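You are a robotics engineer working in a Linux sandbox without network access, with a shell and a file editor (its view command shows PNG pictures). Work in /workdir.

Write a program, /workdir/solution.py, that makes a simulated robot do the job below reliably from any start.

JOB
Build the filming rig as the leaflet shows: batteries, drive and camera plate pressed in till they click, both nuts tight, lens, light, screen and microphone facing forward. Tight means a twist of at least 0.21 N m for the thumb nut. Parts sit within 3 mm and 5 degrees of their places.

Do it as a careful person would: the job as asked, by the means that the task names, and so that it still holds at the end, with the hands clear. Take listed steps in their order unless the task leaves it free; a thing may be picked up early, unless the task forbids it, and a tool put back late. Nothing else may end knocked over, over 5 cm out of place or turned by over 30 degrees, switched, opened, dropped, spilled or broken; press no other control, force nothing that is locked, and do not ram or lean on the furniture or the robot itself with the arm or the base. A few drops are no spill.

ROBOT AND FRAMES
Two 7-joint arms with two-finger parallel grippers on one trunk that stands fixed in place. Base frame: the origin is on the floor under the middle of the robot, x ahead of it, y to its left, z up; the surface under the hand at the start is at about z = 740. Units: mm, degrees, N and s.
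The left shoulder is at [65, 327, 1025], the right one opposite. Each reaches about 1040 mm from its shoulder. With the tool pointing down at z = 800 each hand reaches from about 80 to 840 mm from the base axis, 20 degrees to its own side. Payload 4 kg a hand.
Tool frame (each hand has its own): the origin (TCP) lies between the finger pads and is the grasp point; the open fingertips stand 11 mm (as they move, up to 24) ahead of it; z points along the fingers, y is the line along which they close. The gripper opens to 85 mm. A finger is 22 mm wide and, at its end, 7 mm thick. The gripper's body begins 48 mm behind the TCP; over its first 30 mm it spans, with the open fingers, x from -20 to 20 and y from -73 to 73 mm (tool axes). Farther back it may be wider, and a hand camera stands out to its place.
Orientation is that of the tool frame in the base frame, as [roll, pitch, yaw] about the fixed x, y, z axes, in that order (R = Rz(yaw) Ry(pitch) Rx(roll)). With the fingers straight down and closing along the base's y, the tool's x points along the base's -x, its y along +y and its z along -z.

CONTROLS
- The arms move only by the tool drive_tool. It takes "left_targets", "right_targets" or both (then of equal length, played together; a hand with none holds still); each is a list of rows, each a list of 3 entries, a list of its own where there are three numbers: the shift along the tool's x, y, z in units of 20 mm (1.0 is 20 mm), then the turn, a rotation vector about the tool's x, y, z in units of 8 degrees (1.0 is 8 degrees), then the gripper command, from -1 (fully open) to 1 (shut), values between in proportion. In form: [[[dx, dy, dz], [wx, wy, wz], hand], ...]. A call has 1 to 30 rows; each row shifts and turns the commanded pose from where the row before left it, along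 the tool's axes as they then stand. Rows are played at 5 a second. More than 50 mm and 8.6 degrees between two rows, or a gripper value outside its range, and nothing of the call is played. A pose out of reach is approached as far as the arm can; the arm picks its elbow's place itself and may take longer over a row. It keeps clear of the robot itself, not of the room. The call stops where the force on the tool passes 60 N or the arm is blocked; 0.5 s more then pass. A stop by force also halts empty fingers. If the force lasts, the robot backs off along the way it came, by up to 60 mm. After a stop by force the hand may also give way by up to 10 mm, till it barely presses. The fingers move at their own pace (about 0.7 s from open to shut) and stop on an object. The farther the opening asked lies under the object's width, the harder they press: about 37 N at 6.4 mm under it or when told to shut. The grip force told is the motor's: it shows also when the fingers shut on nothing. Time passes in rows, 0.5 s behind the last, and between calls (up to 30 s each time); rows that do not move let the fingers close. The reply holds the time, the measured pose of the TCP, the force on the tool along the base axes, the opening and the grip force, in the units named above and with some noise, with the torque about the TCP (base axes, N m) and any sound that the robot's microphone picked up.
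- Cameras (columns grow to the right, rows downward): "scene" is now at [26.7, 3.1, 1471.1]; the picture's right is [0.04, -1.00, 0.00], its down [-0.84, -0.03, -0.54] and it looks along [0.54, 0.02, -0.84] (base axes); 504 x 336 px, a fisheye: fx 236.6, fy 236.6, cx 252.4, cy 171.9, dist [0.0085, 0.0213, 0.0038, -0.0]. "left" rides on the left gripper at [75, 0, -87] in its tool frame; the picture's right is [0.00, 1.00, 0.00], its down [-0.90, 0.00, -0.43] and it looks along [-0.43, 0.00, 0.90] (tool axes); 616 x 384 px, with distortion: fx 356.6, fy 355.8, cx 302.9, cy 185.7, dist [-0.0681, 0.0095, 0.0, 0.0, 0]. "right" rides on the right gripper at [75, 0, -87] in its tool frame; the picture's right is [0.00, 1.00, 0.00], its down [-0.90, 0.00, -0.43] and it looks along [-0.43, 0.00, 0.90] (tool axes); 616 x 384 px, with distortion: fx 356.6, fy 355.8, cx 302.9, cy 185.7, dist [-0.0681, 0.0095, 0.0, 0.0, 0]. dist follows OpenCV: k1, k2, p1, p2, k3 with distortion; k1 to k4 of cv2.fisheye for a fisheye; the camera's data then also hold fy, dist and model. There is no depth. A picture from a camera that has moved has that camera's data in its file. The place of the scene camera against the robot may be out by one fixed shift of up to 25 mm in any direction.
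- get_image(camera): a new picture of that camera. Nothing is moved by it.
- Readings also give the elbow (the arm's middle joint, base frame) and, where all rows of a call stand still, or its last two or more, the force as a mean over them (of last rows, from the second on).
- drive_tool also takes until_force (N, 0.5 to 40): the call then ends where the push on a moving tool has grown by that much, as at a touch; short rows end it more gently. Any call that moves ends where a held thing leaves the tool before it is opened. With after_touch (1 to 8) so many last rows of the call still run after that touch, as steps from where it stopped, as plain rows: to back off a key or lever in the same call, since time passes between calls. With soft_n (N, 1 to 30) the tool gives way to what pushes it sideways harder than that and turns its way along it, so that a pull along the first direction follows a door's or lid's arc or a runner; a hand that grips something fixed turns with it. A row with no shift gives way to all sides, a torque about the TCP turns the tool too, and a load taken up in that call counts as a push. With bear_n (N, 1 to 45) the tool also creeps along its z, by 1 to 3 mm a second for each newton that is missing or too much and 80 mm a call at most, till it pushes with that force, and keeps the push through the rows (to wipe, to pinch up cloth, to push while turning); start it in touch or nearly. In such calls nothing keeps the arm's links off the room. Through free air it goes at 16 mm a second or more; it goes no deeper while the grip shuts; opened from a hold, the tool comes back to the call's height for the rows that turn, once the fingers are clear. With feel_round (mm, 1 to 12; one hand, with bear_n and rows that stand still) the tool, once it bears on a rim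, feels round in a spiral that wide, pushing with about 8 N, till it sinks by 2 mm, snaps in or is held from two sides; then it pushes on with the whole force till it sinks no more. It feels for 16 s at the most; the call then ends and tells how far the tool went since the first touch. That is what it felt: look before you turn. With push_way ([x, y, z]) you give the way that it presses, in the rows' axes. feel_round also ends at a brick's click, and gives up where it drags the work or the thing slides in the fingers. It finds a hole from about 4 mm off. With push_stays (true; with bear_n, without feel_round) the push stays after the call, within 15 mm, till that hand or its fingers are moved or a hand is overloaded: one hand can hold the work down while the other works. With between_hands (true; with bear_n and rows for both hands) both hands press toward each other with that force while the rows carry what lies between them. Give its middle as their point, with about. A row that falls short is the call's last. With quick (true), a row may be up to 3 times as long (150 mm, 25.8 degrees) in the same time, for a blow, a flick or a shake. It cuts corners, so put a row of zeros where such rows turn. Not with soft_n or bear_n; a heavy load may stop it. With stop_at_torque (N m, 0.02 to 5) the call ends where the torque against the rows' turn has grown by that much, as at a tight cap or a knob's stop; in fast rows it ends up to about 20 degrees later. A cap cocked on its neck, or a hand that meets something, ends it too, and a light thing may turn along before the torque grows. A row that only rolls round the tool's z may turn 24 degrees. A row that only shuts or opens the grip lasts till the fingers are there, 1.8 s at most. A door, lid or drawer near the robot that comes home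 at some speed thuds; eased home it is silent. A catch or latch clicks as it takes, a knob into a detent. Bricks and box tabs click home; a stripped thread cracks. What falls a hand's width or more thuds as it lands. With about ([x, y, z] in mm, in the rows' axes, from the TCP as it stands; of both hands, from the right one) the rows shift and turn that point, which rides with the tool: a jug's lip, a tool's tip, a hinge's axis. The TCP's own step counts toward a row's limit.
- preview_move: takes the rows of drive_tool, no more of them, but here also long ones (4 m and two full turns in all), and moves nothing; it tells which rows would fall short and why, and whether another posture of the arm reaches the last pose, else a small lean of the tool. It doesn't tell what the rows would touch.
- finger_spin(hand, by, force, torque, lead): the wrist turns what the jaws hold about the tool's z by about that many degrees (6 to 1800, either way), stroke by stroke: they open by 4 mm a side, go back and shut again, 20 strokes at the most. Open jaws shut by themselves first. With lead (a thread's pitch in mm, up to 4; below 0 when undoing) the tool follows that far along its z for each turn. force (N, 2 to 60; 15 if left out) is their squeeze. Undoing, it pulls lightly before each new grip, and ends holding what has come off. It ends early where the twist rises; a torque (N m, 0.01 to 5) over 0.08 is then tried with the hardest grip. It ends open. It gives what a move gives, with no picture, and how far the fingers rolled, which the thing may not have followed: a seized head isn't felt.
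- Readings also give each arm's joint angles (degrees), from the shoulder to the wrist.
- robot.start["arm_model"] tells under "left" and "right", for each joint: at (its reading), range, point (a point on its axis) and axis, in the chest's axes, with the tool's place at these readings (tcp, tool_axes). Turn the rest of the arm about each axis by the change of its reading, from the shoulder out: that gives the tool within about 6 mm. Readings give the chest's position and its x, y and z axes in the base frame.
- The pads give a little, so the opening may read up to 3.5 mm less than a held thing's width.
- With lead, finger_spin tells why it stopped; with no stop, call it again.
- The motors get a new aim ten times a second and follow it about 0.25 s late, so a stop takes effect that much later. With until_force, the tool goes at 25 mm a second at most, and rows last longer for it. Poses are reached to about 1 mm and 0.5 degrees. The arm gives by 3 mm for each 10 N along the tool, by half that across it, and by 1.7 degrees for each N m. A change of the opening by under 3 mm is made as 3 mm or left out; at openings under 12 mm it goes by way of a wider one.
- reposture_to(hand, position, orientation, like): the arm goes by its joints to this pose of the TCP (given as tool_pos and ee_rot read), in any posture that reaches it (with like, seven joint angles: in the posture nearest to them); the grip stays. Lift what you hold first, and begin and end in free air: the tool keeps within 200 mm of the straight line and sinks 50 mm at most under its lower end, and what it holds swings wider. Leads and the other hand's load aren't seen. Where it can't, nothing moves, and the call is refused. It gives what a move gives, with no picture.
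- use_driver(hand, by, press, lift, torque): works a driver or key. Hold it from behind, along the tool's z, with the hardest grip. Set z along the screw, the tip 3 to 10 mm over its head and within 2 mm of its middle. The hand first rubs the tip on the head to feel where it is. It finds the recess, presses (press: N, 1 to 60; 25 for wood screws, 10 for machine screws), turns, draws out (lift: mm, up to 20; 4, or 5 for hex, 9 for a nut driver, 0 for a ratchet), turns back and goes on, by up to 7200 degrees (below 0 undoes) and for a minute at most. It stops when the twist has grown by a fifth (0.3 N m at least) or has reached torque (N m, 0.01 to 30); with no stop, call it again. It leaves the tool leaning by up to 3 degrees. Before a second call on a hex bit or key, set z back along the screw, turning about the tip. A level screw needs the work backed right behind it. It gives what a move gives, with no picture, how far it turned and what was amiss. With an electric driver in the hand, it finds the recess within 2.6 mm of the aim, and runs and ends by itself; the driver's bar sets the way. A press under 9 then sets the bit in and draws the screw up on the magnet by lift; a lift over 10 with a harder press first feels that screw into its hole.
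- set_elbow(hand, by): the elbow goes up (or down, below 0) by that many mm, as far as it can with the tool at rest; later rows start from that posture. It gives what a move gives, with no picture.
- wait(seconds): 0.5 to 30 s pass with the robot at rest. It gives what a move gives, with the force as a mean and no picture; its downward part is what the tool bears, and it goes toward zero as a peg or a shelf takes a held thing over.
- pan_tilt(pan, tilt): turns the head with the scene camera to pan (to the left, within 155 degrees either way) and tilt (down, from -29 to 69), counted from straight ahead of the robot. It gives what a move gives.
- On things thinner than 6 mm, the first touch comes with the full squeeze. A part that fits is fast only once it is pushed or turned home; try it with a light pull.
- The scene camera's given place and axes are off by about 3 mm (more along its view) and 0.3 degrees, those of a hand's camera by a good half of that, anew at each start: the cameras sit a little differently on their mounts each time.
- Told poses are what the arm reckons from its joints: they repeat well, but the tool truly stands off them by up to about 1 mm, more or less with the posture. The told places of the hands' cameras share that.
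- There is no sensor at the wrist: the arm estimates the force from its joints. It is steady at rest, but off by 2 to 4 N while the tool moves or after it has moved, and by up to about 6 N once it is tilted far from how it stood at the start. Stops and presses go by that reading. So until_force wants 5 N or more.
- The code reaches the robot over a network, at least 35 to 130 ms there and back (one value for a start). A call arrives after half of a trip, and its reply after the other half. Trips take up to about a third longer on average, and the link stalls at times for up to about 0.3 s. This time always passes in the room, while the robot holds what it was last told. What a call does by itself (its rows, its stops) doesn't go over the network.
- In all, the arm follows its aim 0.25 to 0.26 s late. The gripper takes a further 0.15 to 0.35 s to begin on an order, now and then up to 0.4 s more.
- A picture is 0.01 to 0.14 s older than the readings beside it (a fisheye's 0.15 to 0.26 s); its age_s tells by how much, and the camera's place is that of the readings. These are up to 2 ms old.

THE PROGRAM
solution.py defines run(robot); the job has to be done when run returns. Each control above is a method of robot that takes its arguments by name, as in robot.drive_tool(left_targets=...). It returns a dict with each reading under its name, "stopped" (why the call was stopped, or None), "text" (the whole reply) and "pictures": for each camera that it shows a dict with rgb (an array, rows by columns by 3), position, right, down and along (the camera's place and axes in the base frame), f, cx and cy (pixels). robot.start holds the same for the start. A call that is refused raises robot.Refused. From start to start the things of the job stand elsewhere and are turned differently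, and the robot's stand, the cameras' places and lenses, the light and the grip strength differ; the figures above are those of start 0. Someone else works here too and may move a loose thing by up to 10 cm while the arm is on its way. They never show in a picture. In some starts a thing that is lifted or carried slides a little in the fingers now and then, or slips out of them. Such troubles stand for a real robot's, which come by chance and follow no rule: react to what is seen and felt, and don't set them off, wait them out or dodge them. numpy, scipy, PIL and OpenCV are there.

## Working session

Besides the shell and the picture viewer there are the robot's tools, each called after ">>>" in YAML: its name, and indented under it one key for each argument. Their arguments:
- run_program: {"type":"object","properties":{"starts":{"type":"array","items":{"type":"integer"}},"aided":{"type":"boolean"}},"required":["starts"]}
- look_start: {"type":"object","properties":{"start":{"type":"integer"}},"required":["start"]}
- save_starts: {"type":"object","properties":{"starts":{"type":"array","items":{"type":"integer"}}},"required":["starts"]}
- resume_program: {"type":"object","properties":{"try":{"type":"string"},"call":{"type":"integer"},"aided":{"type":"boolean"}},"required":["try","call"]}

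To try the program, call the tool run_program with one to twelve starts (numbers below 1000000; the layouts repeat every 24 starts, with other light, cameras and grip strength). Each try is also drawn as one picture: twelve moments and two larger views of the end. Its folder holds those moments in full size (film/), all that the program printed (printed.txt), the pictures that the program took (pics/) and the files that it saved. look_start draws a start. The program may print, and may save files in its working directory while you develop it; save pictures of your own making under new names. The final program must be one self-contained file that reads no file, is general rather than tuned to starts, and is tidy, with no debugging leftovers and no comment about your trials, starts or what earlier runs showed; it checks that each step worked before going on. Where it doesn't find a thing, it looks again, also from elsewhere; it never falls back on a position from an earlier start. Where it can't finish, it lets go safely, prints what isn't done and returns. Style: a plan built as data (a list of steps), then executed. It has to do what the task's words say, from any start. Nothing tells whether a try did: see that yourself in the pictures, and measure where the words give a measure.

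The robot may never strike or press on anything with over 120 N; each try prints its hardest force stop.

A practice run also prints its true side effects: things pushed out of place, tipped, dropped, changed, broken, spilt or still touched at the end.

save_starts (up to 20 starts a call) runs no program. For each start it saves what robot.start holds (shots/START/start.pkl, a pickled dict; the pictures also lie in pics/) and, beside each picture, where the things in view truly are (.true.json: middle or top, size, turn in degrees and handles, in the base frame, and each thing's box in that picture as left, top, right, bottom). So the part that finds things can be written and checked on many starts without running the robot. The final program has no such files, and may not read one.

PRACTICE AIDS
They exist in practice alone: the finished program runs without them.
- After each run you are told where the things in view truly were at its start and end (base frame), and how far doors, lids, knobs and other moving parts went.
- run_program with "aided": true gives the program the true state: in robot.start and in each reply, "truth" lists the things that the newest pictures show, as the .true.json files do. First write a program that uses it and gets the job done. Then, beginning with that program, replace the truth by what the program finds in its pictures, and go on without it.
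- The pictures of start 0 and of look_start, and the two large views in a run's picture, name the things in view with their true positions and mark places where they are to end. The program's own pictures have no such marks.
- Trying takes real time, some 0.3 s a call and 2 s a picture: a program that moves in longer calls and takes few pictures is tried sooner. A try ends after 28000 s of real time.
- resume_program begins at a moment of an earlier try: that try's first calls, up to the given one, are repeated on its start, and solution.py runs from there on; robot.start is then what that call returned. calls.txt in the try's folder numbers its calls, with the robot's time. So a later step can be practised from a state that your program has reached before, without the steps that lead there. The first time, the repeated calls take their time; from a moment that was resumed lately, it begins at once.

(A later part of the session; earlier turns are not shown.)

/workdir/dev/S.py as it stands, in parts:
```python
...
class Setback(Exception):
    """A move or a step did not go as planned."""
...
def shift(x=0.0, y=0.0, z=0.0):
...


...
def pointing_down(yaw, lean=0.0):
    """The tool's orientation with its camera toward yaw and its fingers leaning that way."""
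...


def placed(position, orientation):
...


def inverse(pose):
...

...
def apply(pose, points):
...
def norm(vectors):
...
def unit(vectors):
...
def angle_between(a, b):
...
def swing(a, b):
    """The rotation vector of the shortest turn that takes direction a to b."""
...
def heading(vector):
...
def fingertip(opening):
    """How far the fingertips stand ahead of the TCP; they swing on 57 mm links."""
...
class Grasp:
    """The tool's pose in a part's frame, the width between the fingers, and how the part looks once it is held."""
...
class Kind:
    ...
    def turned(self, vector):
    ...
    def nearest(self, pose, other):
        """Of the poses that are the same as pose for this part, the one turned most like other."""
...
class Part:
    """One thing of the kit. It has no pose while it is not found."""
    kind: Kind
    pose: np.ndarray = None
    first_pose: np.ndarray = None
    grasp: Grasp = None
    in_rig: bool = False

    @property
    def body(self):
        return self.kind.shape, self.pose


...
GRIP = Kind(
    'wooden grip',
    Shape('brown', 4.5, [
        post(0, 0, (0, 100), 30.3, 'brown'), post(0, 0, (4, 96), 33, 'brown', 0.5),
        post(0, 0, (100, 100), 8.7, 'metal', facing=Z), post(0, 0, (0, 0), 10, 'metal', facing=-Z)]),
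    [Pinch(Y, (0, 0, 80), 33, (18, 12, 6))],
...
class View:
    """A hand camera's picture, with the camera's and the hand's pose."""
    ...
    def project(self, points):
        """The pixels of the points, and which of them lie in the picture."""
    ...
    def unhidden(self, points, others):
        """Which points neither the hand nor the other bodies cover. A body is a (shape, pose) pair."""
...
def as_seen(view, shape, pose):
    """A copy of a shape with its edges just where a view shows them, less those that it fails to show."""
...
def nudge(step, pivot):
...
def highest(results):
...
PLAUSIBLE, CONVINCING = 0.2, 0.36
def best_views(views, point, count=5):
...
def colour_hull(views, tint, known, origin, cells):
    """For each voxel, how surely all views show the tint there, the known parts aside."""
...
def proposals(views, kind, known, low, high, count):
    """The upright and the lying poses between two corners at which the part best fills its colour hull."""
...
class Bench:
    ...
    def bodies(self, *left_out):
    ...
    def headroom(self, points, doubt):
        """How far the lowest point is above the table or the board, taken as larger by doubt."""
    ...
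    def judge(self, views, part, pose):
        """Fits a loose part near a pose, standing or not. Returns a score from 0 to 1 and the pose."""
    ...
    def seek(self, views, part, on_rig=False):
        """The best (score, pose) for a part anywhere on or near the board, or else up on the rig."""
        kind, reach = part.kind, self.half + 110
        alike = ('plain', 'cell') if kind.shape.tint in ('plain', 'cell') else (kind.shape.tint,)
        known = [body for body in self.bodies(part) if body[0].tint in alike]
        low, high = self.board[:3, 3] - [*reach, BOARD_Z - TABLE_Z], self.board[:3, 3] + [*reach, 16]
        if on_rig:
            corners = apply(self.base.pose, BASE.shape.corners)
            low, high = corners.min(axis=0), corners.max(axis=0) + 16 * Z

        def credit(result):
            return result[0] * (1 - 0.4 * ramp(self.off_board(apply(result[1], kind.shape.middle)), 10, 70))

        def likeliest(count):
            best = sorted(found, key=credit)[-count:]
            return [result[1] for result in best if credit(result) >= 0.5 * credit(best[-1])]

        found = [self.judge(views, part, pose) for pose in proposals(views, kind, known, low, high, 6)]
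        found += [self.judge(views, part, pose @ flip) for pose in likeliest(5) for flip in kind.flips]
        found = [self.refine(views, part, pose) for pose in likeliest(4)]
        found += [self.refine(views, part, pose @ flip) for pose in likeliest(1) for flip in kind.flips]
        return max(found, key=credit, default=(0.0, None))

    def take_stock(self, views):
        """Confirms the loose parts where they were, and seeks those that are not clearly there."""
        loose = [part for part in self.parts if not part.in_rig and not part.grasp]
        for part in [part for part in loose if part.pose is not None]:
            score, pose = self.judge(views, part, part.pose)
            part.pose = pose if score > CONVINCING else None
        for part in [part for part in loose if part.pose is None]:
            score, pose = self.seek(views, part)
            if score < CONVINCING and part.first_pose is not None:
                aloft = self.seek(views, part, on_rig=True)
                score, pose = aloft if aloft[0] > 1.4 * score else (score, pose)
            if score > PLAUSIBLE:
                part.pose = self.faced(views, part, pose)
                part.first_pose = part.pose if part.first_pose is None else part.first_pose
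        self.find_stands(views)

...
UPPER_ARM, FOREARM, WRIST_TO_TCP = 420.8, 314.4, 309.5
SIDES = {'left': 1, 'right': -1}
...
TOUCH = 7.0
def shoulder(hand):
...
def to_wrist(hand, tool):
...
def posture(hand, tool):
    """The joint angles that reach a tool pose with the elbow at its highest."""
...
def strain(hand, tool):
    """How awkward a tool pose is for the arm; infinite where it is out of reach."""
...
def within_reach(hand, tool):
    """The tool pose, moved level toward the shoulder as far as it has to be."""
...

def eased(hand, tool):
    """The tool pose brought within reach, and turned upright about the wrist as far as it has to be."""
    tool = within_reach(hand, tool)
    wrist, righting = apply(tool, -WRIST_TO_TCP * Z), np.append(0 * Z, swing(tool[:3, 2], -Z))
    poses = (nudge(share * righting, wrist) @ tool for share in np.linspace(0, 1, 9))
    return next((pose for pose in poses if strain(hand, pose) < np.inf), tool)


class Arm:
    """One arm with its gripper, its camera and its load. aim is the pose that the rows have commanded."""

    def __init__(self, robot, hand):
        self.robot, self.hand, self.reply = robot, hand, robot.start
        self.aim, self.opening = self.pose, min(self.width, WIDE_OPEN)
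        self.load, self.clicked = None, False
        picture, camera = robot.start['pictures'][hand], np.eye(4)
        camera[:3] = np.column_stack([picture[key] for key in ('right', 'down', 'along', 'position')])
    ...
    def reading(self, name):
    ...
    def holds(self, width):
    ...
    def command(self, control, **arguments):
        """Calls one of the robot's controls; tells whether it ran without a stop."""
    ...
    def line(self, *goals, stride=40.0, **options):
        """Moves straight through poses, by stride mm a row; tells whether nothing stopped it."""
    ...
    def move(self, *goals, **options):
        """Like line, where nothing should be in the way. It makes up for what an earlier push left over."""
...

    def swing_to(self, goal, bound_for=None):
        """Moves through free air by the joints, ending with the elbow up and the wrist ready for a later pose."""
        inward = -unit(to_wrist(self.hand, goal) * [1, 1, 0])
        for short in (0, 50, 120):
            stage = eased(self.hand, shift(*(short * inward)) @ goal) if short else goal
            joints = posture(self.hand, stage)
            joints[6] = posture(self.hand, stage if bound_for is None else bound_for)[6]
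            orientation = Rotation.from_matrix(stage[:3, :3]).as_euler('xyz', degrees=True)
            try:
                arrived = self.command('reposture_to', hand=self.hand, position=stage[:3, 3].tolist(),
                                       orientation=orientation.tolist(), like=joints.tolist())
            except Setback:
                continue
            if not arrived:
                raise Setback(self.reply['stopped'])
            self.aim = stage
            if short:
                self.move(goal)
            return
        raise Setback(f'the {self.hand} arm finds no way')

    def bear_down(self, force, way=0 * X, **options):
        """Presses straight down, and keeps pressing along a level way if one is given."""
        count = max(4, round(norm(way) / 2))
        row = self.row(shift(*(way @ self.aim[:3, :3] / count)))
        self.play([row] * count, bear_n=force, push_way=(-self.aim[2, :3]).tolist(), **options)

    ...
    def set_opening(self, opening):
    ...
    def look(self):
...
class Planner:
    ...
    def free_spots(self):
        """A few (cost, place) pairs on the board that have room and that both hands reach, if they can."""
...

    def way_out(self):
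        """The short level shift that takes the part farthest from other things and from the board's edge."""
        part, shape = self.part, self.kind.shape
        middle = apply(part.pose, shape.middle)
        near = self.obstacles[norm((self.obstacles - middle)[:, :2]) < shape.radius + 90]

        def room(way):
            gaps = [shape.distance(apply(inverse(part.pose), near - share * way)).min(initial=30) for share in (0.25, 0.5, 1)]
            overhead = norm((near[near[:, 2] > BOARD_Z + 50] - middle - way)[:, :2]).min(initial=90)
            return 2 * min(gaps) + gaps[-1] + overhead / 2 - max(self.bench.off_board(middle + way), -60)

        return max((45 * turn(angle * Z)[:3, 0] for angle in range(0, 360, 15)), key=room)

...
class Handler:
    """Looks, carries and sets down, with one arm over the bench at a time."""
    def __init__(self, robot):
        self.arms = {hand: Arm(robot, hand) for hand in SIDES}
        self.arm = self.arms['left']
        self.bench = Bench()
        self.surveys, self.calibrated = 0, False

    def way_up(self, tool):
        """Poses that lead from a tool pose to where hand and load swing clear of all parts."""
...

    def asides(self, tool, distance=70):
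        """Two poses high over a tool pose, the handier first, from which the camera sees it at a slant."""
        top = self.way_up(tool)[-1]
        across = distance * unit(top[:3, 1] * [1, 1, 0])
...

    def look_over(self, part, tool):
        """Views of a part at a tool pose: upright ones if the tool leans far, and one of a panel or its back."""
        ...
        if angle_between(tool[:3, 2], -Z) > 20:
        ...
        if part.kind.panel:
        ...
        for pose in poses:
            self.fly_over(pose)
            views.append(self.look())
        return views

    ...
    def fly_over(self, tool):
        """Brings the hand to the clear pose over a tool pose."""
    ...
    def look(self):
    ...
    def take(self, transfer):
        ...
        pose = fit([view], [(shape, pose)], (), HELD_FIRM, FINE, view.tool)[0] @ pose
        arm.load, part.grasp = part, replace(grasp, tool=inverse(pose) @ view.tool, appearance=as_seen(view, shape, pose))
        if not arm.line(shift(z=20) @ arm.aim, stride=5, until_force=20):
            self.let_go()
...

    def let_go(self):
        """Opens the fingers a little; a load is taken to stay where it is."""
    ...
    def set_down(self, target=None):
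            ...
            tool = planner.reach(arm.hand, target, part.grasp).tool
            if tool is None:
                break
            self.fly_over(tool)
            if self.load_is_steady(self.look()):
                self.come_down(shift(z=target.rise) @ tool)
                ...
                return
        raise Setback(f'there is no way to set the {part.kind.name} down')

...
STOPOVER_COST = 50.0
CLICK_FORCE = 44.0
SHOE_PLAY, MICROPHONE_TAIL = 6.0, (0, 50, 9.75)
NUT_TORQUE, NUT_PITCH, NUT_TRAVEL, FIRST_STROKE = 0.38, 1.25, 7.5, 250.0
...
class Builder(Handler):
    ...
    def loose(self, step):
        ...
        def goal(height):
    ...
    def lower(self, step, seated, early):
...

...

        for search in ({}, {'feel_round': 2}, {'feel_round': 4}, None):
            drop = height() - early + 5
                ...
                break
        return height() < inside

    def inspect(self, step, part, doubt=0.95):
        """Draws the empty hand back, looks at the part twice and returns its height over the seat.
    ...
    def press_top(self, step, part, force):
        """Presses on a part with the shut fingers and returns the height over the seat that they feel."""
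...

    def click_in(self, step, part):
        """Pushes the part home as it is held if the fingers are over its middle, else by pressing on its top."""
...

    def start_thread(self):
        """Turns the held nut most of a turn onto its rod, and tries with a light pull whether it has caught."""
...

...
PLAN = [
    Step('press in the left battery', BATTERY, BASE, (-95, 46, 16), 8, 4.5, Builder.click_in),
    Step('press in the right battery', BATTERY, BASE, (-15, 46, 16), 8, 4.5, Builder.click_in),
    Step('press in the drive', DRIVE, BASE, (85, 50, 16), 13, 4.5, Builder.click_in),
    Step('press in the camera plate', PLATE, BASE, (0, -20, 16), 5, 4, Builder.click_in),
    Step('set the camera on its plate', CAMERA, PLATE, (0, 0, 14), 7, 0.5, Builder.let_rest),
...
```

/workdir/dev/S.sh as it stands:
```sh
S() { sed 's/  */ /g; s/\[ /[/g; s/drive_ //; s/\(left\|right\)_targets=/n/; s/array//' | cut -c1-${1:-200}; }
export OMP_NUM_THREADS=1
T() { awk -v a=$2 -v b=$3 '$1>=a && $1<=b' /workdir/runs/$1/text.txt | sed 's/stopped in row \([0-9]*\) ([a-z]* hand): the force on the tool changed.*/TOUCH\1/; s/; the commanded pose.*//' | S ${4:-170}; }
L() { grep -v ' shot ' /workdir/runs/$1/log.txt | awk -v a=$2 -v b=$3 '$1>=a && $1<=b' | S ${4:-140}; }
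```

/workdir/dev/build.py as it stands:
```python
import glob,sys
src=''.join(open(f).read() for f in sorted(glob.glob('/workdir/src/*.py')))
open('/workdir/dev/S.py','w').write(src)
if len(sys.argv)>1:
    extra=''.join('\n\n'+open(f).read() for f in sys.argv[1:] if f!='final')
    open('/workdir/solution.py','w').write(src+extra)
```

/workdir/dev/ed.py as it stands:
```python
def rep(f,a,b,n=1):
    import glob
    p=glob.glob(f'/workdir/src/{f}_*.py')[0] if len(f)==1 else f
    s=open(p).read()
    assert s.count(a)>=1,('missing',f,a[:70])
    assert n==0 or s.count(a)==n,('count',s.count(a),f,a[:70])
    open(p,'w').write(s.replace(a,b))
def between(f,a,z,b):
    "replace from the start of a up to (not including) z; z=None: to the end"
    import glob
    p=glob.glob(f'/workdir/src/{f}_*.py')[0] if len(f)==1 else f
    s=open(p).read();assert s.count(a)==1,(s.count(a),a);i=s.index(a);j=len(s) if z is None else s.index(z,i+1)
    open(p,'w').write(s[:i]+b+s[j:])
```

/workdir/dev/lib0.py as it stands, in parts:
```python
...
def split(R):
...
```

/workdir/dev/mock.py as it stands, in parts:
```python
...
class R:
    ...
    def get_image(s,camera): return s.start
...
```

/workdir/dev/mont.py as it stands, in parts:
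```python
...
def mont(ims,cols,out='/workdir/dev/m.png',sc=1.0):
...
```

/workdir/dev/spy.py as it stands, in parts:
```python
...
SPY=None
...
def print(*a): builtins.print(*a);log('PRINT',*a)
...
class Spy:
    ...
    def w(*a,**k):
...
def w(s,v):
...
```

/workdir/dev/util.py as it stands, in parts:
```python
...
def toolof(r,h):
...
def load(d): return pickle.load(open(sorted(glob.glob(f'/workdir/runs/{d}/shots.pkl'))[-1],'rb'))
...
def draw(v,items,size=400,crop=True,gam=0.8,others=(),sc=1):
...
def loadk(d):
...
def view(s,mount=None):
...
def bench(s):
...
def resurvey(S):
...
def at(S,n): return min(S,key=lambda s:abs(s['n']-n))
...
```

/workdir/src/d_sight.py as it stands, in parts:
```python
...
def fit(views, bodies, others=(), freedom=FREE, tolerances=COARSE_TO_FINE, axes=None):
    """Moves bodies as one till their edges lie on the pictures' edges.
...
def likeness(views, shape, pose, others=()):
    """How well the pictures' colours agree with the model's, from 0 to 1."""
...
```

```bash
cd /workdir; . dev/S.sh; n=$(grep 'STEP press in the camera pl' runs/018_start84/log.txt | cut -d' ' -f1); m=$(grep 'STEP set the camera' runs/018_start84/log.txt | cut -d' ' -f1); L 018_start84 $((n+1)) $((m-1)) 150 | grep -v ' rig \| board \|seek base'; T 018_start84 $n $m 150 | grep 'bear\|lower\|touch_top r n[0-9]* until\|touch_top l n[0-9]* until\|click_in>set_op'; grep -h REFUSED runs/016_start95/log.txt runs/018_start8[178]/log.txt | sed "s/'//g; s/\.0//g" | cut -c1-190; cat dev/stress.py
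```

```text
185 363s judge camera plate 0.62 [414.8 137.8 757.8] 0 err [0.8 -0.2 -0.2] yaw 0.5 tilt 0.0/0
195 379s held camera plate 0.69 0.7 [0.1 -0. -0.1] [-0. -0.1 0.1] err [0.4 0.3 -1. ] yaw -0.4 tilt 0.1/0
198 382s SLID camera plate 0.19 0.64 [0.1 -0.1 3.2] [-0.1 0. 0.1] err [0. 0.7 -1.2] yaw -0.5 tilt 0.0/0
201 386s held camera plate 0.69 0.7 [-0. -0. 0.] [-0.1 0.1 -0. ] err [0.6 0.5 -0.8] yaw -0.5 tilt 0.1/0
204 389s held camera plate 0.61 0.61 [0. -0. -0.] [-0. -0.1 0.1] err [0.5 0.5 -0.7] yaw -0.6 tilt 0.1/0
207 393s lower True 5.6 [0.2 -0.3 2.1]
220 406s fit click_in>inspect camera plate 0.52 [-0. 0.5 0.9] [0.3 -0. -0.4] err [0.6 0.3 -1.4] yaw -0.8 tilt 0.3/0
220 406s fit click_in>inspect camera plate 0.55 [1.9 -0.6 0.1] [0. -1.1 -0.2] err [-0.4 -1.3 1.9] yaw -0.5 tilt 1.2/0
227 422s press_top 1.2 False
227 422s PRINT press in the camera plate: the camera plate has not clicked
280 512s press_top 1.1 False
280 512s PRINT press in the camera plate: the camera plate has not clicked
326 571s seek wooden grip 0.36 (([676.1, -395.2, 798. ]), 0) err [0.1 -0.2 -0. ] yaw 0.0 tilt 0.0/0 2s
326 571s seek wooden grip 0.01 (([473.7, -205.9, 887. ]), 90) err [-202.3 189.1 89. ] yaw 0.0 tilt 90.0/0 4s
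207 393.0 insert>lower l n5 until_force=7.0 [531. -63.1 792.5] [179.9 0. -91.9] F [-0.4 0.2 1.6] w 37.9 [38 55 -1 66 1 58 51] TOUCH5
208 394.2 click_in>set_opening l n2 [531. -63.1 792.5] [179.9 0. -91.9] F [-0.3 0.3 1.2] w 43.9 [38 55 -1 66 1 58 51] 2
210 396.5 click_in>set_opening l n2 [531.3 -62.9 795.7] [-180. 0. -91.9] F [-0.5 1. 0.4] w 37.9 [38 54 -1 66 1 59 51] 2
211 397.9 click_in>bear_down l n4 bear_n=22.0 [531.2 -62.7 794.5] [-180. -0.1 -92.1] F [-6.2 6.8 20.3] w 37.9 [38 55 -1 66 1 58 51] heard: snap 4
224 417.9 click_in>press_top>touch_top l n8 until_force=7.0 [531.6 -62.8 802.1] [-179.9 0.1 -2.3] F [-0.4 1.4 1.2] w 0.0 [39 54 0 65 0 60 -37] TOUCH8
225 419.3 click_in>press_top>bear_down l n4 bear_n=22.0 [531.7 -63. 802. ] [-180. 0. -2.3] F [-7. 7.4 22.8] w 0.0 [39 54 0 65 0 59 -37] 4
226 420.7 click_in>press_top>bear_down l n4 bear_n=44.0 [531.7 -63. 801.9] [179.9 -0.1 -2.3] F [-13.9 13.7 44.2] w 0.0 [39 54 0 65 0 59 -37] 4
227 422.1 click_in>press_top>bear_down l n4 bear_n=44.0 [531.8 -63.1 801.9] [179.9 -0.1 -2.3] F [-13.6 13.5 44.1] w 0.0 [39 54 0 65 0 59 -37] 4
277 507.4 click_in>press_top>touch_top r n8 until_force=7.0 [531.2 -63.6 801.9] [-179.9 0. 42.8] F [-0.5 0. 1.2] w 0.0 [28 46 0 84 0 49 12] TOUCH8
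278 508.8 click_in>press_top>bear_down r n4 bear_n=22.0 [531.2 -63.6 801.8] [180. -0.1 42.8] F [-7. -4. 23.1] w 0.0 [28 46 0 84 0 49 12] 4
279 510.2 click_in>press_top>bear_down r n4 bear_n=44.0 [531.3 -63.6 801.8] [180. -0.1 42.8] F [-14. -8.3 45.5] w 0.0 [28 46 0 84 0 49 12] 4
280 511.6 click_in>press_top>bear_down r n4 bear_n=44.0 [531.3 -63.5 801.8] [-180. -0.1 42.7] F [-13.3 -8.1 43.8] w 0.0 [28 46 0 84 0 49 12] 4
330 598.6 click_in>press_top>touch_top r n8 until_force=7.0 [531.6 -62.5 801.8] [179.9 0.1 42.5] F [0.4 1.2 1.2] w 0.0 [29 46 0 84 0 49 12] TOUCH8
331 600.0 click_in>press_top>bear_down r n4 bear_n=22.0 [531.7 -62.4 801.6] [179.8 0. 42.5] F [-6.3 -2.9 23.3] w 0.0 [29 46 0 84 0 49 12] 4
332 601.4 click_in>press_top>bear_down r n4 bear_n=44.0 [531.7 -62.4 801.6] [179.8 -0.1 42.5] F [-12.8 -7.1 43.8] w 0.0 [29 46 0 84 0 49 12] 4
333 602.9 click_in>press_top>bear_down r n4 bear_n=44.0 [531.8 -62.3 801.6] [179.8 -0.1 42.5] F [-12.7 -7. 44. ] w 0.0 [29 46 0 84 0 49 12] 4
117 251s    REFUSED insert>fly_over>swing_to {hand: left, position: [637, 62, 985], orientation: [-180, 16, 89], like: [18, 45, 0, 53, -15, 78, -98]}
118 251s    REFUSED insert>fly_over>swing_to {hand: left, position: [590, 77, 985], orientation: [-180, 16, 89], like: [18, 37, 0, 67, -16, 72, -98]}
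415 774s    REFUSED insert>fly_over>swing_to {hand: left, position: [583, 8, 1032], orientation: [-180, 16, 94], like: [25, 38, 0, 58, -14, 78, -114]}
416 774s    REFUSED insert>fly_over>swing_to {hand: left, position: [538, 29, 1032], orientation: [-180, 16, 94], like: [25, 30, 0, 71, -14, 72, -114]}
356 672s    REFUSED insert>fly_over>swing_to {hand: right, position: [562, 46, 1190], orientation: [-180, -74, -44], like: [64, 52, 0, 39, 73, 106, -128]}
357 672s    REFUSED insert>fly_over>swing_to {hand: right, position: [540, 1, 1190], orientation: [-180, -74, -44], like: [64, 43, 0, 57, 71, 103, -128]}
358 672s    REFUSED insert>fly_over>swing_to {hand: right, position: [509, -62, 1190], orientation: [-180, -74, -44], like: [64, 33, 0, 76, 69, 100, -128]}
426 907s    REFUSED set_down>fly_over>swing_to {hand: right, position: [482, 145, 974], orientation: [180, -15, 120], like: [41, 46, 0, 52, -15, 79, 89]}
427 907s    REFUSED set_down>fly_over>swing_to {hand: right, position: [445, 112, 974], orientation: [180, -15, 120], like: [41, 38, 0, 67, -15, 73, 89]}
ATTEMPTS=7
del PLAN[9],PLAN[1]
_take=Handler.take;DROPPED=set()
def w(s,t):
    _take(s,t);a=s.arm;p=a.load
    if not p or p.kind in DROPPED: return
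    DROPPED.add(p.kind);rng=np.random.default_rng(int(abs(a.pose[0,3])*100))
    if rng.random()>(1 if p.kind is FILTER else .15 if p.kind in(BAR,NUT) else .5): return
    log('DROP',p.kind.name)
    if rng.random()<.4: a.move(within_reach(a.hand,shift(z=90)@a.aim));a.set_opening(a.width+20)
    else:
        s.climb();d=unit((s.bench.board[:3,3]-a.aim[:3,3])*[1,1,0]);a.opening=min(a.width+20,85);a.line(shift(*(120*d))@a.aim,stride=20)
    a.set_opening(0);raise Setback('dropped')
Handler.take=w
_co2=Builder.carry_out
def w(s,step):
    try: _co2(s,step)
    except (Setback,StopIteration) as e:
        log('FAILED',step.title,repr(e));s.recover()
        if s.arm.load: s.set_down()
Builder.carry_out=w
def print(*a): log('PRINT',*a)
```

```bash
cd /workdir/dev; export OMP_NUM_THREADS=1; sed -n '/^def likeness/,/^def scored/p' ../src/d_sight.py; cat > t.py <<'E'
from util import *
S=loadk('018_start84');I=[]
for a,z in((0,60),(228,275),(281,327)):
    G=[s for s in S if a<=s['n']<=z and 'survey' in s['where']];V=[view(s,{h:[q for q in S if q['cam']==h][-1]['mount'] for h in SIDES}) for s in G];b=bench(at(S,220))
    for p in b.parts:
        if p.kind is GRIP:
            W=best_views(V,apply(p.pose,p.kind.shape.middle));o=b.bodies(p)
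            print(len(V),len(W),round(b.judge(V,p,p.pose)[0],2),round(fit(W,[p.body],o)[1],2),round(likeness(W,*p.body,o),2))
            if a: I+=[draw(v,[p.body],200) for v in W[:4]]
mont(I,8)
E
python3 t.py
```

```text
def likeness(views, shape, pose, others=()):
    """How well the pictures' colours agree with the model's, from 0 to 1."""
    matches = {}
    for view in views:
        seen, pixels, _ = skin_pixels(view, shape, pose, others)
        for colour in set(shape.skin_colours[seen]) - {'metal', 'panel'}:
            rows, columns = pixels[:, shape.skin_colours[seen] == colour]
            matches.setdefault(colour, []).extend(view.colours[colour][rows, columns] / 255)
    if not matches:
        return 0.0
    return np.average([np.mean(m) for m in matches.values()], weights=[min(len(m), 12) for m in matches.values()])


def panel_vote(view, kind, pose, others):
    """Positive if a view shows a part's screen or lamp where this pose has it, negative if it shows none there."""
    shape = kind.shape
    seen, (rows, columns), squareness = skin_pixels(view, shape, pose, others)
    light = np.log(view.smooth[rows, columns, 0] + 8)
    body, panel = (shape.skin_colours[seen] == colour for colour in (shape.solids[0].colour, 'panel'))
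    body &= (shape.skin_normals[seen] + Y) @ pose[2, :3] < 0.5
    if min(panel.sum(), body.sum()) < 4:
        return 0.0
    contrast = np.percentile((light[panel] - np.median(light[body])) / kind.panel, 65)
    return np.sum(squareness[panel] ** 2) * np.clip(contrast - 0.5, -0.5, 0.5)


def scored(views, shape, pose, others, **options):
18 4 0.42 0.48 0.79
18 5 0.32 0.4 0.68
14 4 0.41 0.48 0.78
14 4 0.37 0.46 0.71
14 5 0.41 0.49 0.72
14 5 0.36 0.44 0.71
```

View /workdir/dev/m.png

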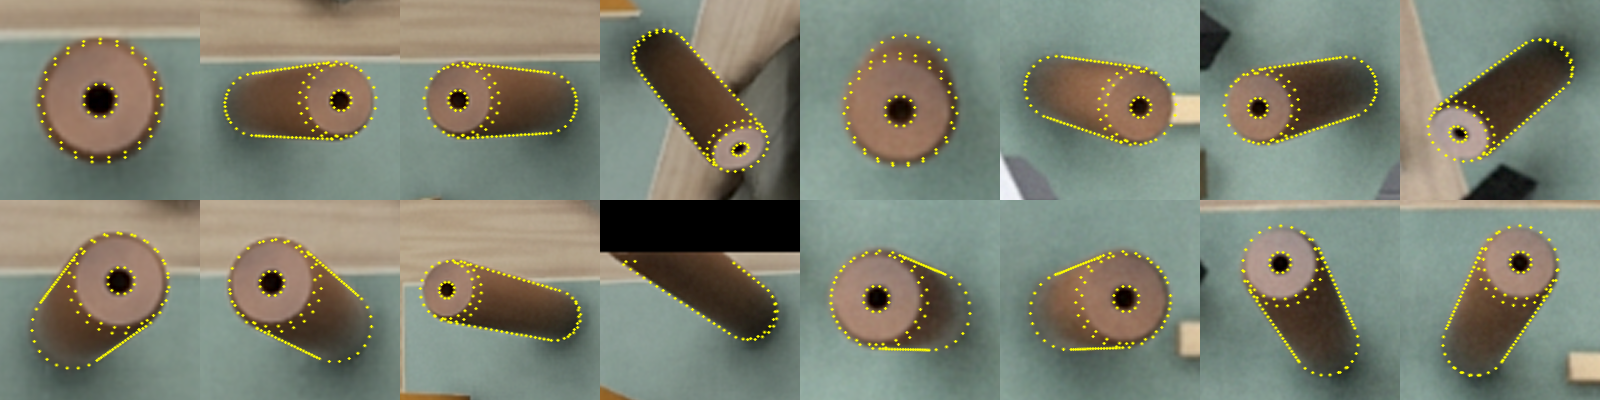

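```bash
cd /workdir/dev; export OMP_NUM_THREADS=1; cat > t.py <<'E'
from util import *
S=loadk('018_start84');I=[]
for a,z in((0,60),(228,275),(281,327)):
    G=[s for s in S if a<=s['n']<=z and 'survey' in s['where']];V=[view(s,{h:[q for q in S if q['cam']==h][-1]['mount'] for h in SIDES}) for s in G];b=bench(at(S,220))
    g=[p for p in b.parts if p.kind is GRIP];g[0].pose=None
    reach=b.half+110;low, high = b.board[:3, 3] - [*reach, 8], b.board[:3, 3] + [*reach, 16]
    print([apply(P,GRIP.shape.middle).round().astype(int).tolist() for P in proposals(V,GRIP,[g[1].body],low,high,6)][:6])
    H=colour_hull(V,'brown',[],np.array([300.,-640,744]),(140,280,28));I.append(np.uint8(255*np.dstack([H[...,k] for k in(3,12,22)])).repeat(2,0).repeat(2,1))
mont(I,3)
E
python3 t.py
```

```text
[[720, 242, 816], [360, 382, 772], [340, 410, 780], [340, 406, 780], [364, 370, 780], [356, 362, 780]]
[[720, 242, 816], [788, -226, 756], [800, -238, 756], [716, 250, 780], [404, 318, 756], [720, 238, 780]]
[[720, 242, 816], [780, -210, 756], [788, -214, 756], [724, 254, 780], [716, 238, 780], [720, 234, 780]]
```

View /workdir/dev/m.png

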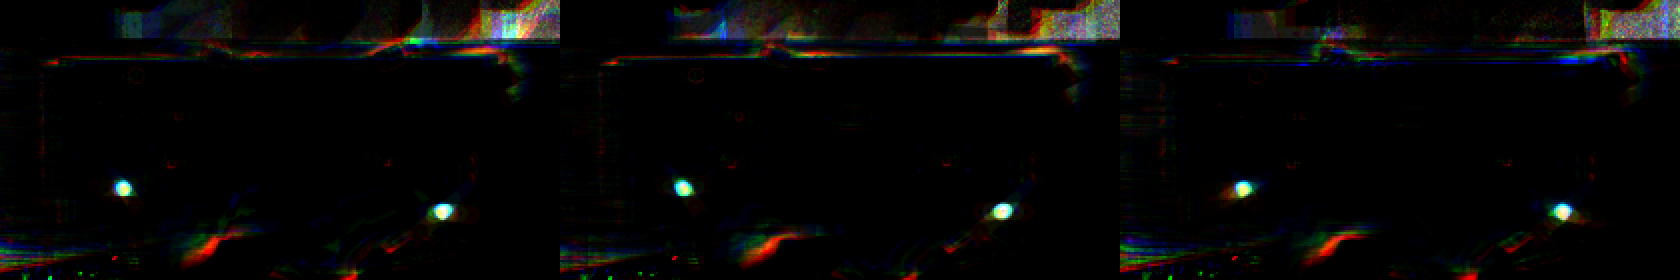

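```bash
cd /workdir/dev; export OMP_NUM_THREADS=1; cat > t.py <<'E'
from ed import *
# finding
rep('e','''        found = [self.judge(views, part, pose) for pose in proposals(views, kind, known, low, high, 6)]
''','''        guesses = proposals(views, kind, known, low, high, 6)
        heights = [self.headroom(apply(pose, kind.shape.corners), -3) for pose in guesses]
        guesses += [shift(z=-height) @ pose for pose, height in zip(guesses, heights) if 7 < height < 30]
        found = [self.judge(views, part, pose) for pose in guesses]
''')
between('e','        loose = [part for part in self.parts if not part.in_rig and not part.grasp]','            if score < CONVINCING and part.first','''        loose = {part: 0.0 for part in self.parts if not part.in_rig and not part.grasp}
        for part in [part for part in loose if part.pose is not None]:
            loose[part], pose = self.judge(views, part, part.pose)
            part.pose = pose if loose[part] > PLAUSIBLE else None
        for part in [part for part in loose if loose[part] < CONVINCING]:
            score, pose = highest([self.seek(views, part), (loose[part], part.pose)])
''')
rep('c','''    in_rig: bool = False
''','''    clicked: bool = False
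    in_rig: bool = False
''')
# motion
between('f','def eased(hand, tool):','class Arm:','''def about_wrist(tool, vector):
    return nudge(np.append(0 * Z, vector), apply(tool, -WRIST_TO_TCP * Z)) @ tool


def righted(tool, share=1.0):
    return about_wrist(tool, share * swing(tool[:3, 2], -Z))


def eased(hand, tool, inward=0.0):
    """The tool pose drawn inward and within reach, and turned upright about the wrist as far as it has to be."""
    tool = within_reach(hand, shift(*(-inward * unit(to_wrist(hand, tool) * [1, 1, 0]))) @ tool)
    poses = (righted(tool, share) for share in np.linspace(0, 1, 9))
    return next((pose for pose in poses if strain(hand, pose) < np.inf), tool)


''')
between('f','    def swing_to(self','    def bear_down(self','''    def reposture(self, goal, bound_for):
        """Moves by the joints, if there is a way, ending with the elbow up and the wrist ready for a later pose."""
        joints = [*posture(self.hand, goal)[:6].tolist(), float(posture(self.hand, bound_for)[6])]
        orientation = Rotation.from_matrix(goal[:3, :3]).as_euler('xyz', degrees=True)
        try:
            arrived = self.command('reposture_to', hand=self.hand, position=goal[:3, 3].tolist(),
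                                   orientation=orientation.tolist(), like=joints)
        except Setback:
            return False
        if not arrived:
            raise Setback(self.reply['stopped'])
        self.aim = goal
        return True

    def swing_to(self, goal, bound_for=None):
        """Moves through free air by the joints, if need be between easier poses, or else straight."""
        for _ in range(2):
            for stage in (goal, eased(self.hand, goal, 50), eased(self.hand, goal, 120), righted(goal)):
                if self.reposture(stage, stage if bound_for is None else bound_for):
                    if stage is not goal:
                        self.move(goal)
                    return
            self.move(eased(self.hand, righted(self.aim), (norm(to_wrist(self.hand, self.aim)) - 520) / 2))
        self.move(righted(goal), goal)

''')
# planning
rep('g','    def way_out(self):','''    def any_spot(self, hand):
        """An upright tool pose that holds the part just over a free spot, however it is turned."""
        depth = max(apply(inverse(self.part.grasp.tool), self.kind.shape.corners)[:, 2].max(), fingertip(0)) + 2
        tools = [(cost, placed(spot + depth * Z, pointing_down(heading(spot - shoulder(hand)))))
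                 for cost, spot in self.free_spots()]
        return min(tools, key=lambda pair: pair[0] + strain(hand, pair[1]))[1]

    def way_out(self):''')
# handling
rep('h','''            if tool is None:
                break
            self.fly_over(tool)
''','''            tool = planner.any_spot(arm.hand) if tool is None else tool
            self.fly_over(tool)
''')
rep('h',"raise Setback(f'there is no way to set the {part.kind.name} down')","raise Setback(f'the {part.kind.name} keeps sliding in the fingers')")
between('h','    def asides(self','    def look_over(self','''    def facing(self, pose, point):
        """The pose, tilted about the wrist as far as it has to be for the camera to see a point ahead of it."""
        for _ in range(8):
            _, down, along = apply(inverse(pose @ self.arm.mount), point)
            tilted = about_wrist(pose, 5 * unit(swing(pose[:3, 2], point - pose[:3, 3])))
            if down > -0.3 * along and angle_between(pose[:3, 2], point - pose[:3, 3]) < 40:
                break
            pose = tilted if strain(self.arm.hand, tilted) < np.inf else pose
        return pose

    def asides(self, tool, distance=70):
        """Two poses high over a tool pose, the handier first, from which the camera sees it at a slant."""
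        top = self.way_up(tool)[-1]
        across = distance * unit(top[:3, 1] * [1, 1, 0])
        sides = [within_reach(self.arm.hand, shift(*(side * across)) @ top) for side in (-1, 1)]
        return sorted(sides, key=lambda pose: 2 * pose[0, 3] + norm(to_wrist(self.arm.hand, pose)))

''')
rep('h','''            self.fly_over(pose)
            views.append''','''            self.fly_over(self.facing(pose, apply(part.pose, part.kind.shape.middle)))
            views.append''')
rep('h','''        arm.load, part.grasp = part, replace(grasp, tool=inverse(pose) @ view.tool, appearance=as_seen(view, shape, pose))
''','''        part.grasp = replace(grasp, tool=inverse(pose) @ view.tool, appearance=as_seen(view, shape, pose))
        arm.load, part.clicked = part, False
''')
# building
between('i',"        for search in ({}, {'feel_round': 2}",'        return height() < inside','''        for search in (*SEARCHES, None):
            drop = height() - early + 5
            if arm.reading('contact_force')[2] < 2 * TOUCH:
                arm.line(shift(z=-drop) @ arm.aim, stride=3 if drop < 40 else 5, until_force=TOUCH)
            if not arm.holds(arm.load.grasp.width):
                raise Setback(f'the {step.kind.name} slipped out of the fingers')
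            if search is None or height() < enough:
                break
            arm.bear_down(**search)
            if height() < enough:
                break
''')
rep('i','CLICK_FORCE = 44.0\n','''SEARCHES = ({'force': 11, 'feel_round': 2}, {'force': 18, 'feel_round': 4}, {'force': 18, 'feel_round': 2})
CLICK_FORCE = 44.0
PUSHES = ({'force': CLICK_FORCE / 2}, *[{'force': CLICK_FORCE}] * 2, {'force': CLICK_FORCE, 'feel_round': 2})
''')
rep('i','''        arm = self.arm
        arm.move(shift(z=25) @ arm.aim,''','''        arm = self.arm
        part.pose = self.seat(step) if part.pose is None else part.pose
        arm.move(shift(z=25) @ arm.aim,''')
between('i','    def click_in(self','    def start_thread(self','''    def push_home(self, step, part):
        """Pushes a held part down if the fingers are over its middle, gripping it higher if they would be in the way."""
        arm, width, seat = self.arm, part.grasp.width, self.seat(step)
        tip = apply(inverse(part.kind.nearest(part.pose, seat)) @ part.pose @ part.grasp.tool, fingertip(width) * Z)
        if norm(tip[:2]) > 8 or arm.aim[2, 2] > -0.9 or arm.clicked:
            return
        if tip[2] < step.entry + 1:
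            arm.set_opening(width + 6)
            arm.move(shift(z=seat[2, 3] + step.entry + 5 - apply(arm.pose, fingertip(width) * Z)[2]) @ arm.aim)
            arm.set_opening(0)
        for push in PUSHES:
            if arm.holds(width) and not arm.clicked:
                arm.bear_down(**push)

    def click_in(self, step, part):
        """Pushes the part home as it is held, or else by pressing on its top."""
        if part.grasp:
            self.push_home(step, part)
            self.let_go()
            part.clicked = self.arm.clicked
            if self.inspect(step, part) < 2.5 and part.clicked:
                return
        height = self.press_top(step, part, CLICK_FORCE)
        part.clicked |= self.arm.clicked
        if height > (3 if part.clicked else 1):
            raise Setback(f'the {part.kind.name} has not clicked')

''')
E
python3 t.py && python3 build.py spy.py && timeout 100 python3 -u mock.py 50
cat > t.py <<'E'
from util import *
for d in sorted(glob.glob('/workdir/runs/018_*/')):
    S=loadk(d.split('/')[-2]);n=0
    for i,s in enumerate(S):
        if 'take>look_over' in s['where']:
            nx=next(q for q in S[i:] if 'look_over' not in q['where']);b=bench(s);tip=apply(toolof(nx['read'],nx['cam']),10*Z)-65*Z
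            p=min((p for p in b.parts if p.pose is not None and not p.in_rig),key=lambda p:norm(apply(p.pose,p.kind.shape.middle)-tip));m=apply(p.pose,p.kind.shape.middle)
            v=view(s);H=Handler.__new__(Handler);H.arm=type('A',(),dict(hand=s['cam'],mount=s['mount']))
            T=H.facing(v.tool,m);w=View(s,T,s['read'][s['cam']+'_grip_width'],s['mount']);P=apply(p.pose,p.kind.shape.skin)
            f=lambda v:round(np.mean(v.project(P)[1]&v.unhidden(P,[])),2)
            a=round(angle_between(T[:3,2],v.tool[:3,2]));n+=1
            if f(v)<.6 or f(w)<.6 or a>10: print(d[-3:],s['n'],p.kind.name,a,f(v),f(w),v.project(m)[0].round(),w.project(m)[0].round())
E
python3 t.py | head -50
```

```text
ok
81/ 779 receiver 15 1.0 1.0 [107.  43.] [271.  90.]
83/ 594 filter 15 0.0 1.0 [394. -66.] [304.  93.]
83/ 597 filter 15 0.0 1.0 [217. -66.] [298.  98.]
83/ 728 filter 15 0.0 1.0 [395. -65.] [303.  93.]
83/ 731 filter 15 0.0 1.0 [215. -66.] [298.  97.]
83/ 791 filter 15 0.0 1.0 [392. -62.] [302.  96.]
83/ 794 filter 15 0.0 1.0 [215. -63.] [299.  99.]
83/ 803 filter 15 0.0 1.0 [401. -64.] [305.  91.]
83/ 806 filter 15 0.0 1.0 [223. -64.] [299. 100.]
83/ 815 filter 15 0.0 1.0 [402. -66.] [305.  91.]
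83/ 818 filter 15 0.0 1.0 [220. -65.] [299. 100.]
83/ 870 filter 15 0.0 1.0 [414. -60.] [307.  89.]
83/ 873 filter 15 0.0 1.0 [236. -62.] [301. 106.]
83/ 925 filter 15 0.0 1.0 [414. -61.] [307.  88.]
83/ 928 filter 15 0.0 1.0 [235. -62.] [301. 106.]
83/ 980 filter 15 0.0 1.0 [415. -63.] [308.  88.]
83/ 983 filter 15 0.0 1.0 [236. -63.] [301. 105.]
83/ 1035 filter 15 0.0 1.0 [414. -61.] [307.  89.]
83/ 1038 filter 15 0.0 1.0 [235. -61.] [301. 106.]
83/ 1090 filter 15 0.0 1.0 [412. -62.] [307.  89.]
83/ 1093 filter 15 0.0 1.0 [235. -61.] [301. 106.]
83/ 1145 filter 15 0.0 1.0 [394. -62.] [302.  95.]
83/ 1148 filter 15 0.0 1.0 [215. -61.] [299. 100.]
83/ 1157 filter 15 0.0 1.0 [400. -65.] [305.  91.]
83/ 1160 filter 15 0.0 1.0 [224. -65.] [299. 100.]
83/ 1169 filter 15 0.0 1.0 [393. -62.] [302.  96.]
83/ 1172 filter 15 0.0 1.0 [214. -62.] [299.  99.]
83/ 1181 filter 15 0.0 1.0 [401. -66.] [305.  90.]
83/ 1184 filter 15 0.0 1.0 [223. -67.] [299.  99.]
87/ 344 wooden grip 10 0.54 1.0 [394.  11.] [312. 101.]
87/ 624 receiver 20 0.52 1.0 [531.   5.] [314.  91.]
```

```bash
cd /workdir/dev; export OMP_NUM_THREADS=1; cat > mkresume.py <<'E'
"mkresume.py run n -> resume.py: restores the state of the last shot at or before spy call n"
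from util import *
import base64,zlib
run,n=sys.argv[1],int(sys.argv[2]);S=loadk(run);s=[q for q in S if q['n']<=n][-1]
b0,_=resurvey(S);first=[q for q in S if 'survey' not in q['where']][0]
st=dict(parts=s['parts'],first=[p[1] for p in first['parts']],board=s['board'],stands=np.float32(b0.stands),tag=s['tag'],mount={h:[q for q in S if q['cam']==h][-1]['mount'] for h in SIDES})
if len(sys.argv)>3:  # hand holds the loose part nearest to it, as it lay in that shot
    b=bench(s);T=toolof(s['read'],s['cam']);k=min((k for k,p in enumerate(b.parts) if p.pose is not None and not p.in_rig),key=lambda k:norm(apply(b.parts[k].pose,b.parts[k].kind.shape.middle)-T[:3,3]))
    st['held']=(s['cam'],k,inverse(b.parts[k].pose)@T,round(s['read'][s['cam']+'_grip_width']))
open('resume.py','w').write(f'''import base64,zlib
ST=pickle.loads(zlib.decompress(base64.b64decode({base64.b64encode(zlib.compress(pickle.dumps(st)))!r})))
while PLAN[0].title!=ST['tag']: PLAN.pop(0)
_init=Handler.__init__
def init(s,robot):
    robot.start=dict(robot.start,pictures={{h:robot.r.get_image(camera=h)['pictures'][h] for h in SIDES}});_init(s,robot);b=s.bench;SPY.b=s
    b.board,b.half=ST['board'];b.stands=ST['stands'];s.calibrated=True
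    for p,q,f in zip(b.parts,ST['parts'],ST['first']): p.pose,p.in_rig,p.first_pose=q[1],q[2],f
    for h in SIDES: s.arms[h].mount=ST['mount'][h]
    s.arm=max(s.arms.values(),key=lambda a:norm((a.pose-a.parking)[:3,3]))
    if 'held' in ST:
        h,k,T,w=ST['held'];a=s.arms[h];p=b.parts[k];a.opening=0;v=a.look();p.pose=v.tool@inverse(T);p.grasp=Grasp(T,w,0,as_seen(v,p.kind.shape,p.pose));a.load=p
Handler.__init__=init
''')
print(s['n'],s['where'],s['tag'])
E
python3 mkresume.py 018_start91 669 held && python3 build.py spy.py resume.py; sed -n '664,669p' ../runs/018_start91/calls.txt
```

```text
667 take>look slide the filter into the light
664 1443.9 s drive_tool
665 1444.7 s drive_tool
666 1444.8 s get_image
667 1446.3 s drive_tool
668 1448.9 s drive_tool
669 1449.8 s drive_tool
```

>>> resume_program:
  try: "018_start91"
  call: 668
  aided: true

```text
start 91: the program ran to its end; ended at 1946 s after 253 calls; force stops 0; side effects: none; picture: runs/019_start91/film.png
truly, at the start (base frame, mm): rig base middle [586.0, -80.0, 814.0], turned -90.0 degrees; wooden grip middle [773.0, 225.0, 798.0], turned 84.0 degrees; wooden grip middle [729.0, -335.0, 798.0], turned -44.0 degrees; video camera middle [574.0, 273.0, 784.0], turned -111.0 degrees; top bar middle [629.0, -512.0, 761.0], turned -139.0 degrees; video light middle [725.0, -252.0, 784.0], turned 133.0 degrees; warm filter middle [684.0, 311.0, 779.0], turned 0.0 degrees; sound receiver middle [687.0, 176.0, 776.0], turned 178.0 degrees; microphone cradle middle [462.0, -230.0, 770.0], turned 176.0 degrees; microphone middle [597.0, -380.0, 766.0], turned -90.0 degrees; rig battery middle [711.0, -29.0, 761.0], turned 14.0 degrees; thumb nut middle [484.0, 166.0, 755.0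], turned -59.0 degrees; rig battery middle [706.0, -97.0, 761.0], turned 162.0 degrees; thumb nut middle [445.0, 18.0, 752.0], turned -163.0 degrees; video drive middle [736.0, -169.0, 778.0], turned 0.0 degrees; camera plate middle [568.0, 110.0, 758.0], turned 118.0 degrees
truly, at the end (base frame, mm): rig base middle [587.0, -80.0, 814.0], turned -90.0 degrees; wooden grip middle [566.0, 30.0, 814.0], turned -42.0 degrees; wooden grip middle [567.0, -190.0, 814.0], turned 137.0 degrees; video camera middle [549.0, -80.0, 814.0], turned -90.0 degrees; top bar middle [567.0, -80.0, 874.0], turned -90.0 degrees; video light middle [567.0, -20.0, 908.0], turned -90.0 degrees; warm filter middle [560.0, -20.0, 929.0], turned 90.0 degrees; sound receiver middle [567.0, -80.0, 900.0], turned -90.0 degrees; microphone cradle middle [567.0, -140.0, 894.0], turned 90.0 degrees; microphone middle [568.0, -141.0, 912.0], turned -90.0 degrees; rig battery middle [633.0, 15.0, 777.0], turned 90.0 degrees; thumb nut middle [566.0, 30.0, 879.0], turned 45.0 degrees; rig battery middle [633.0, -65.0, 777.0], turned -90.0 degrees; thumb nut middle [567.0, -190.0, 879.0], turned -62.0 degrees; video drive middle [637.0, -165.0, 794.0], turned -90.0 degrees
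slide the filter into the light: the filter slipped out of the fingers
slide the filter into the light: stopped (left hand): the held thing left the tool; the commanded pose is now the measured one
```

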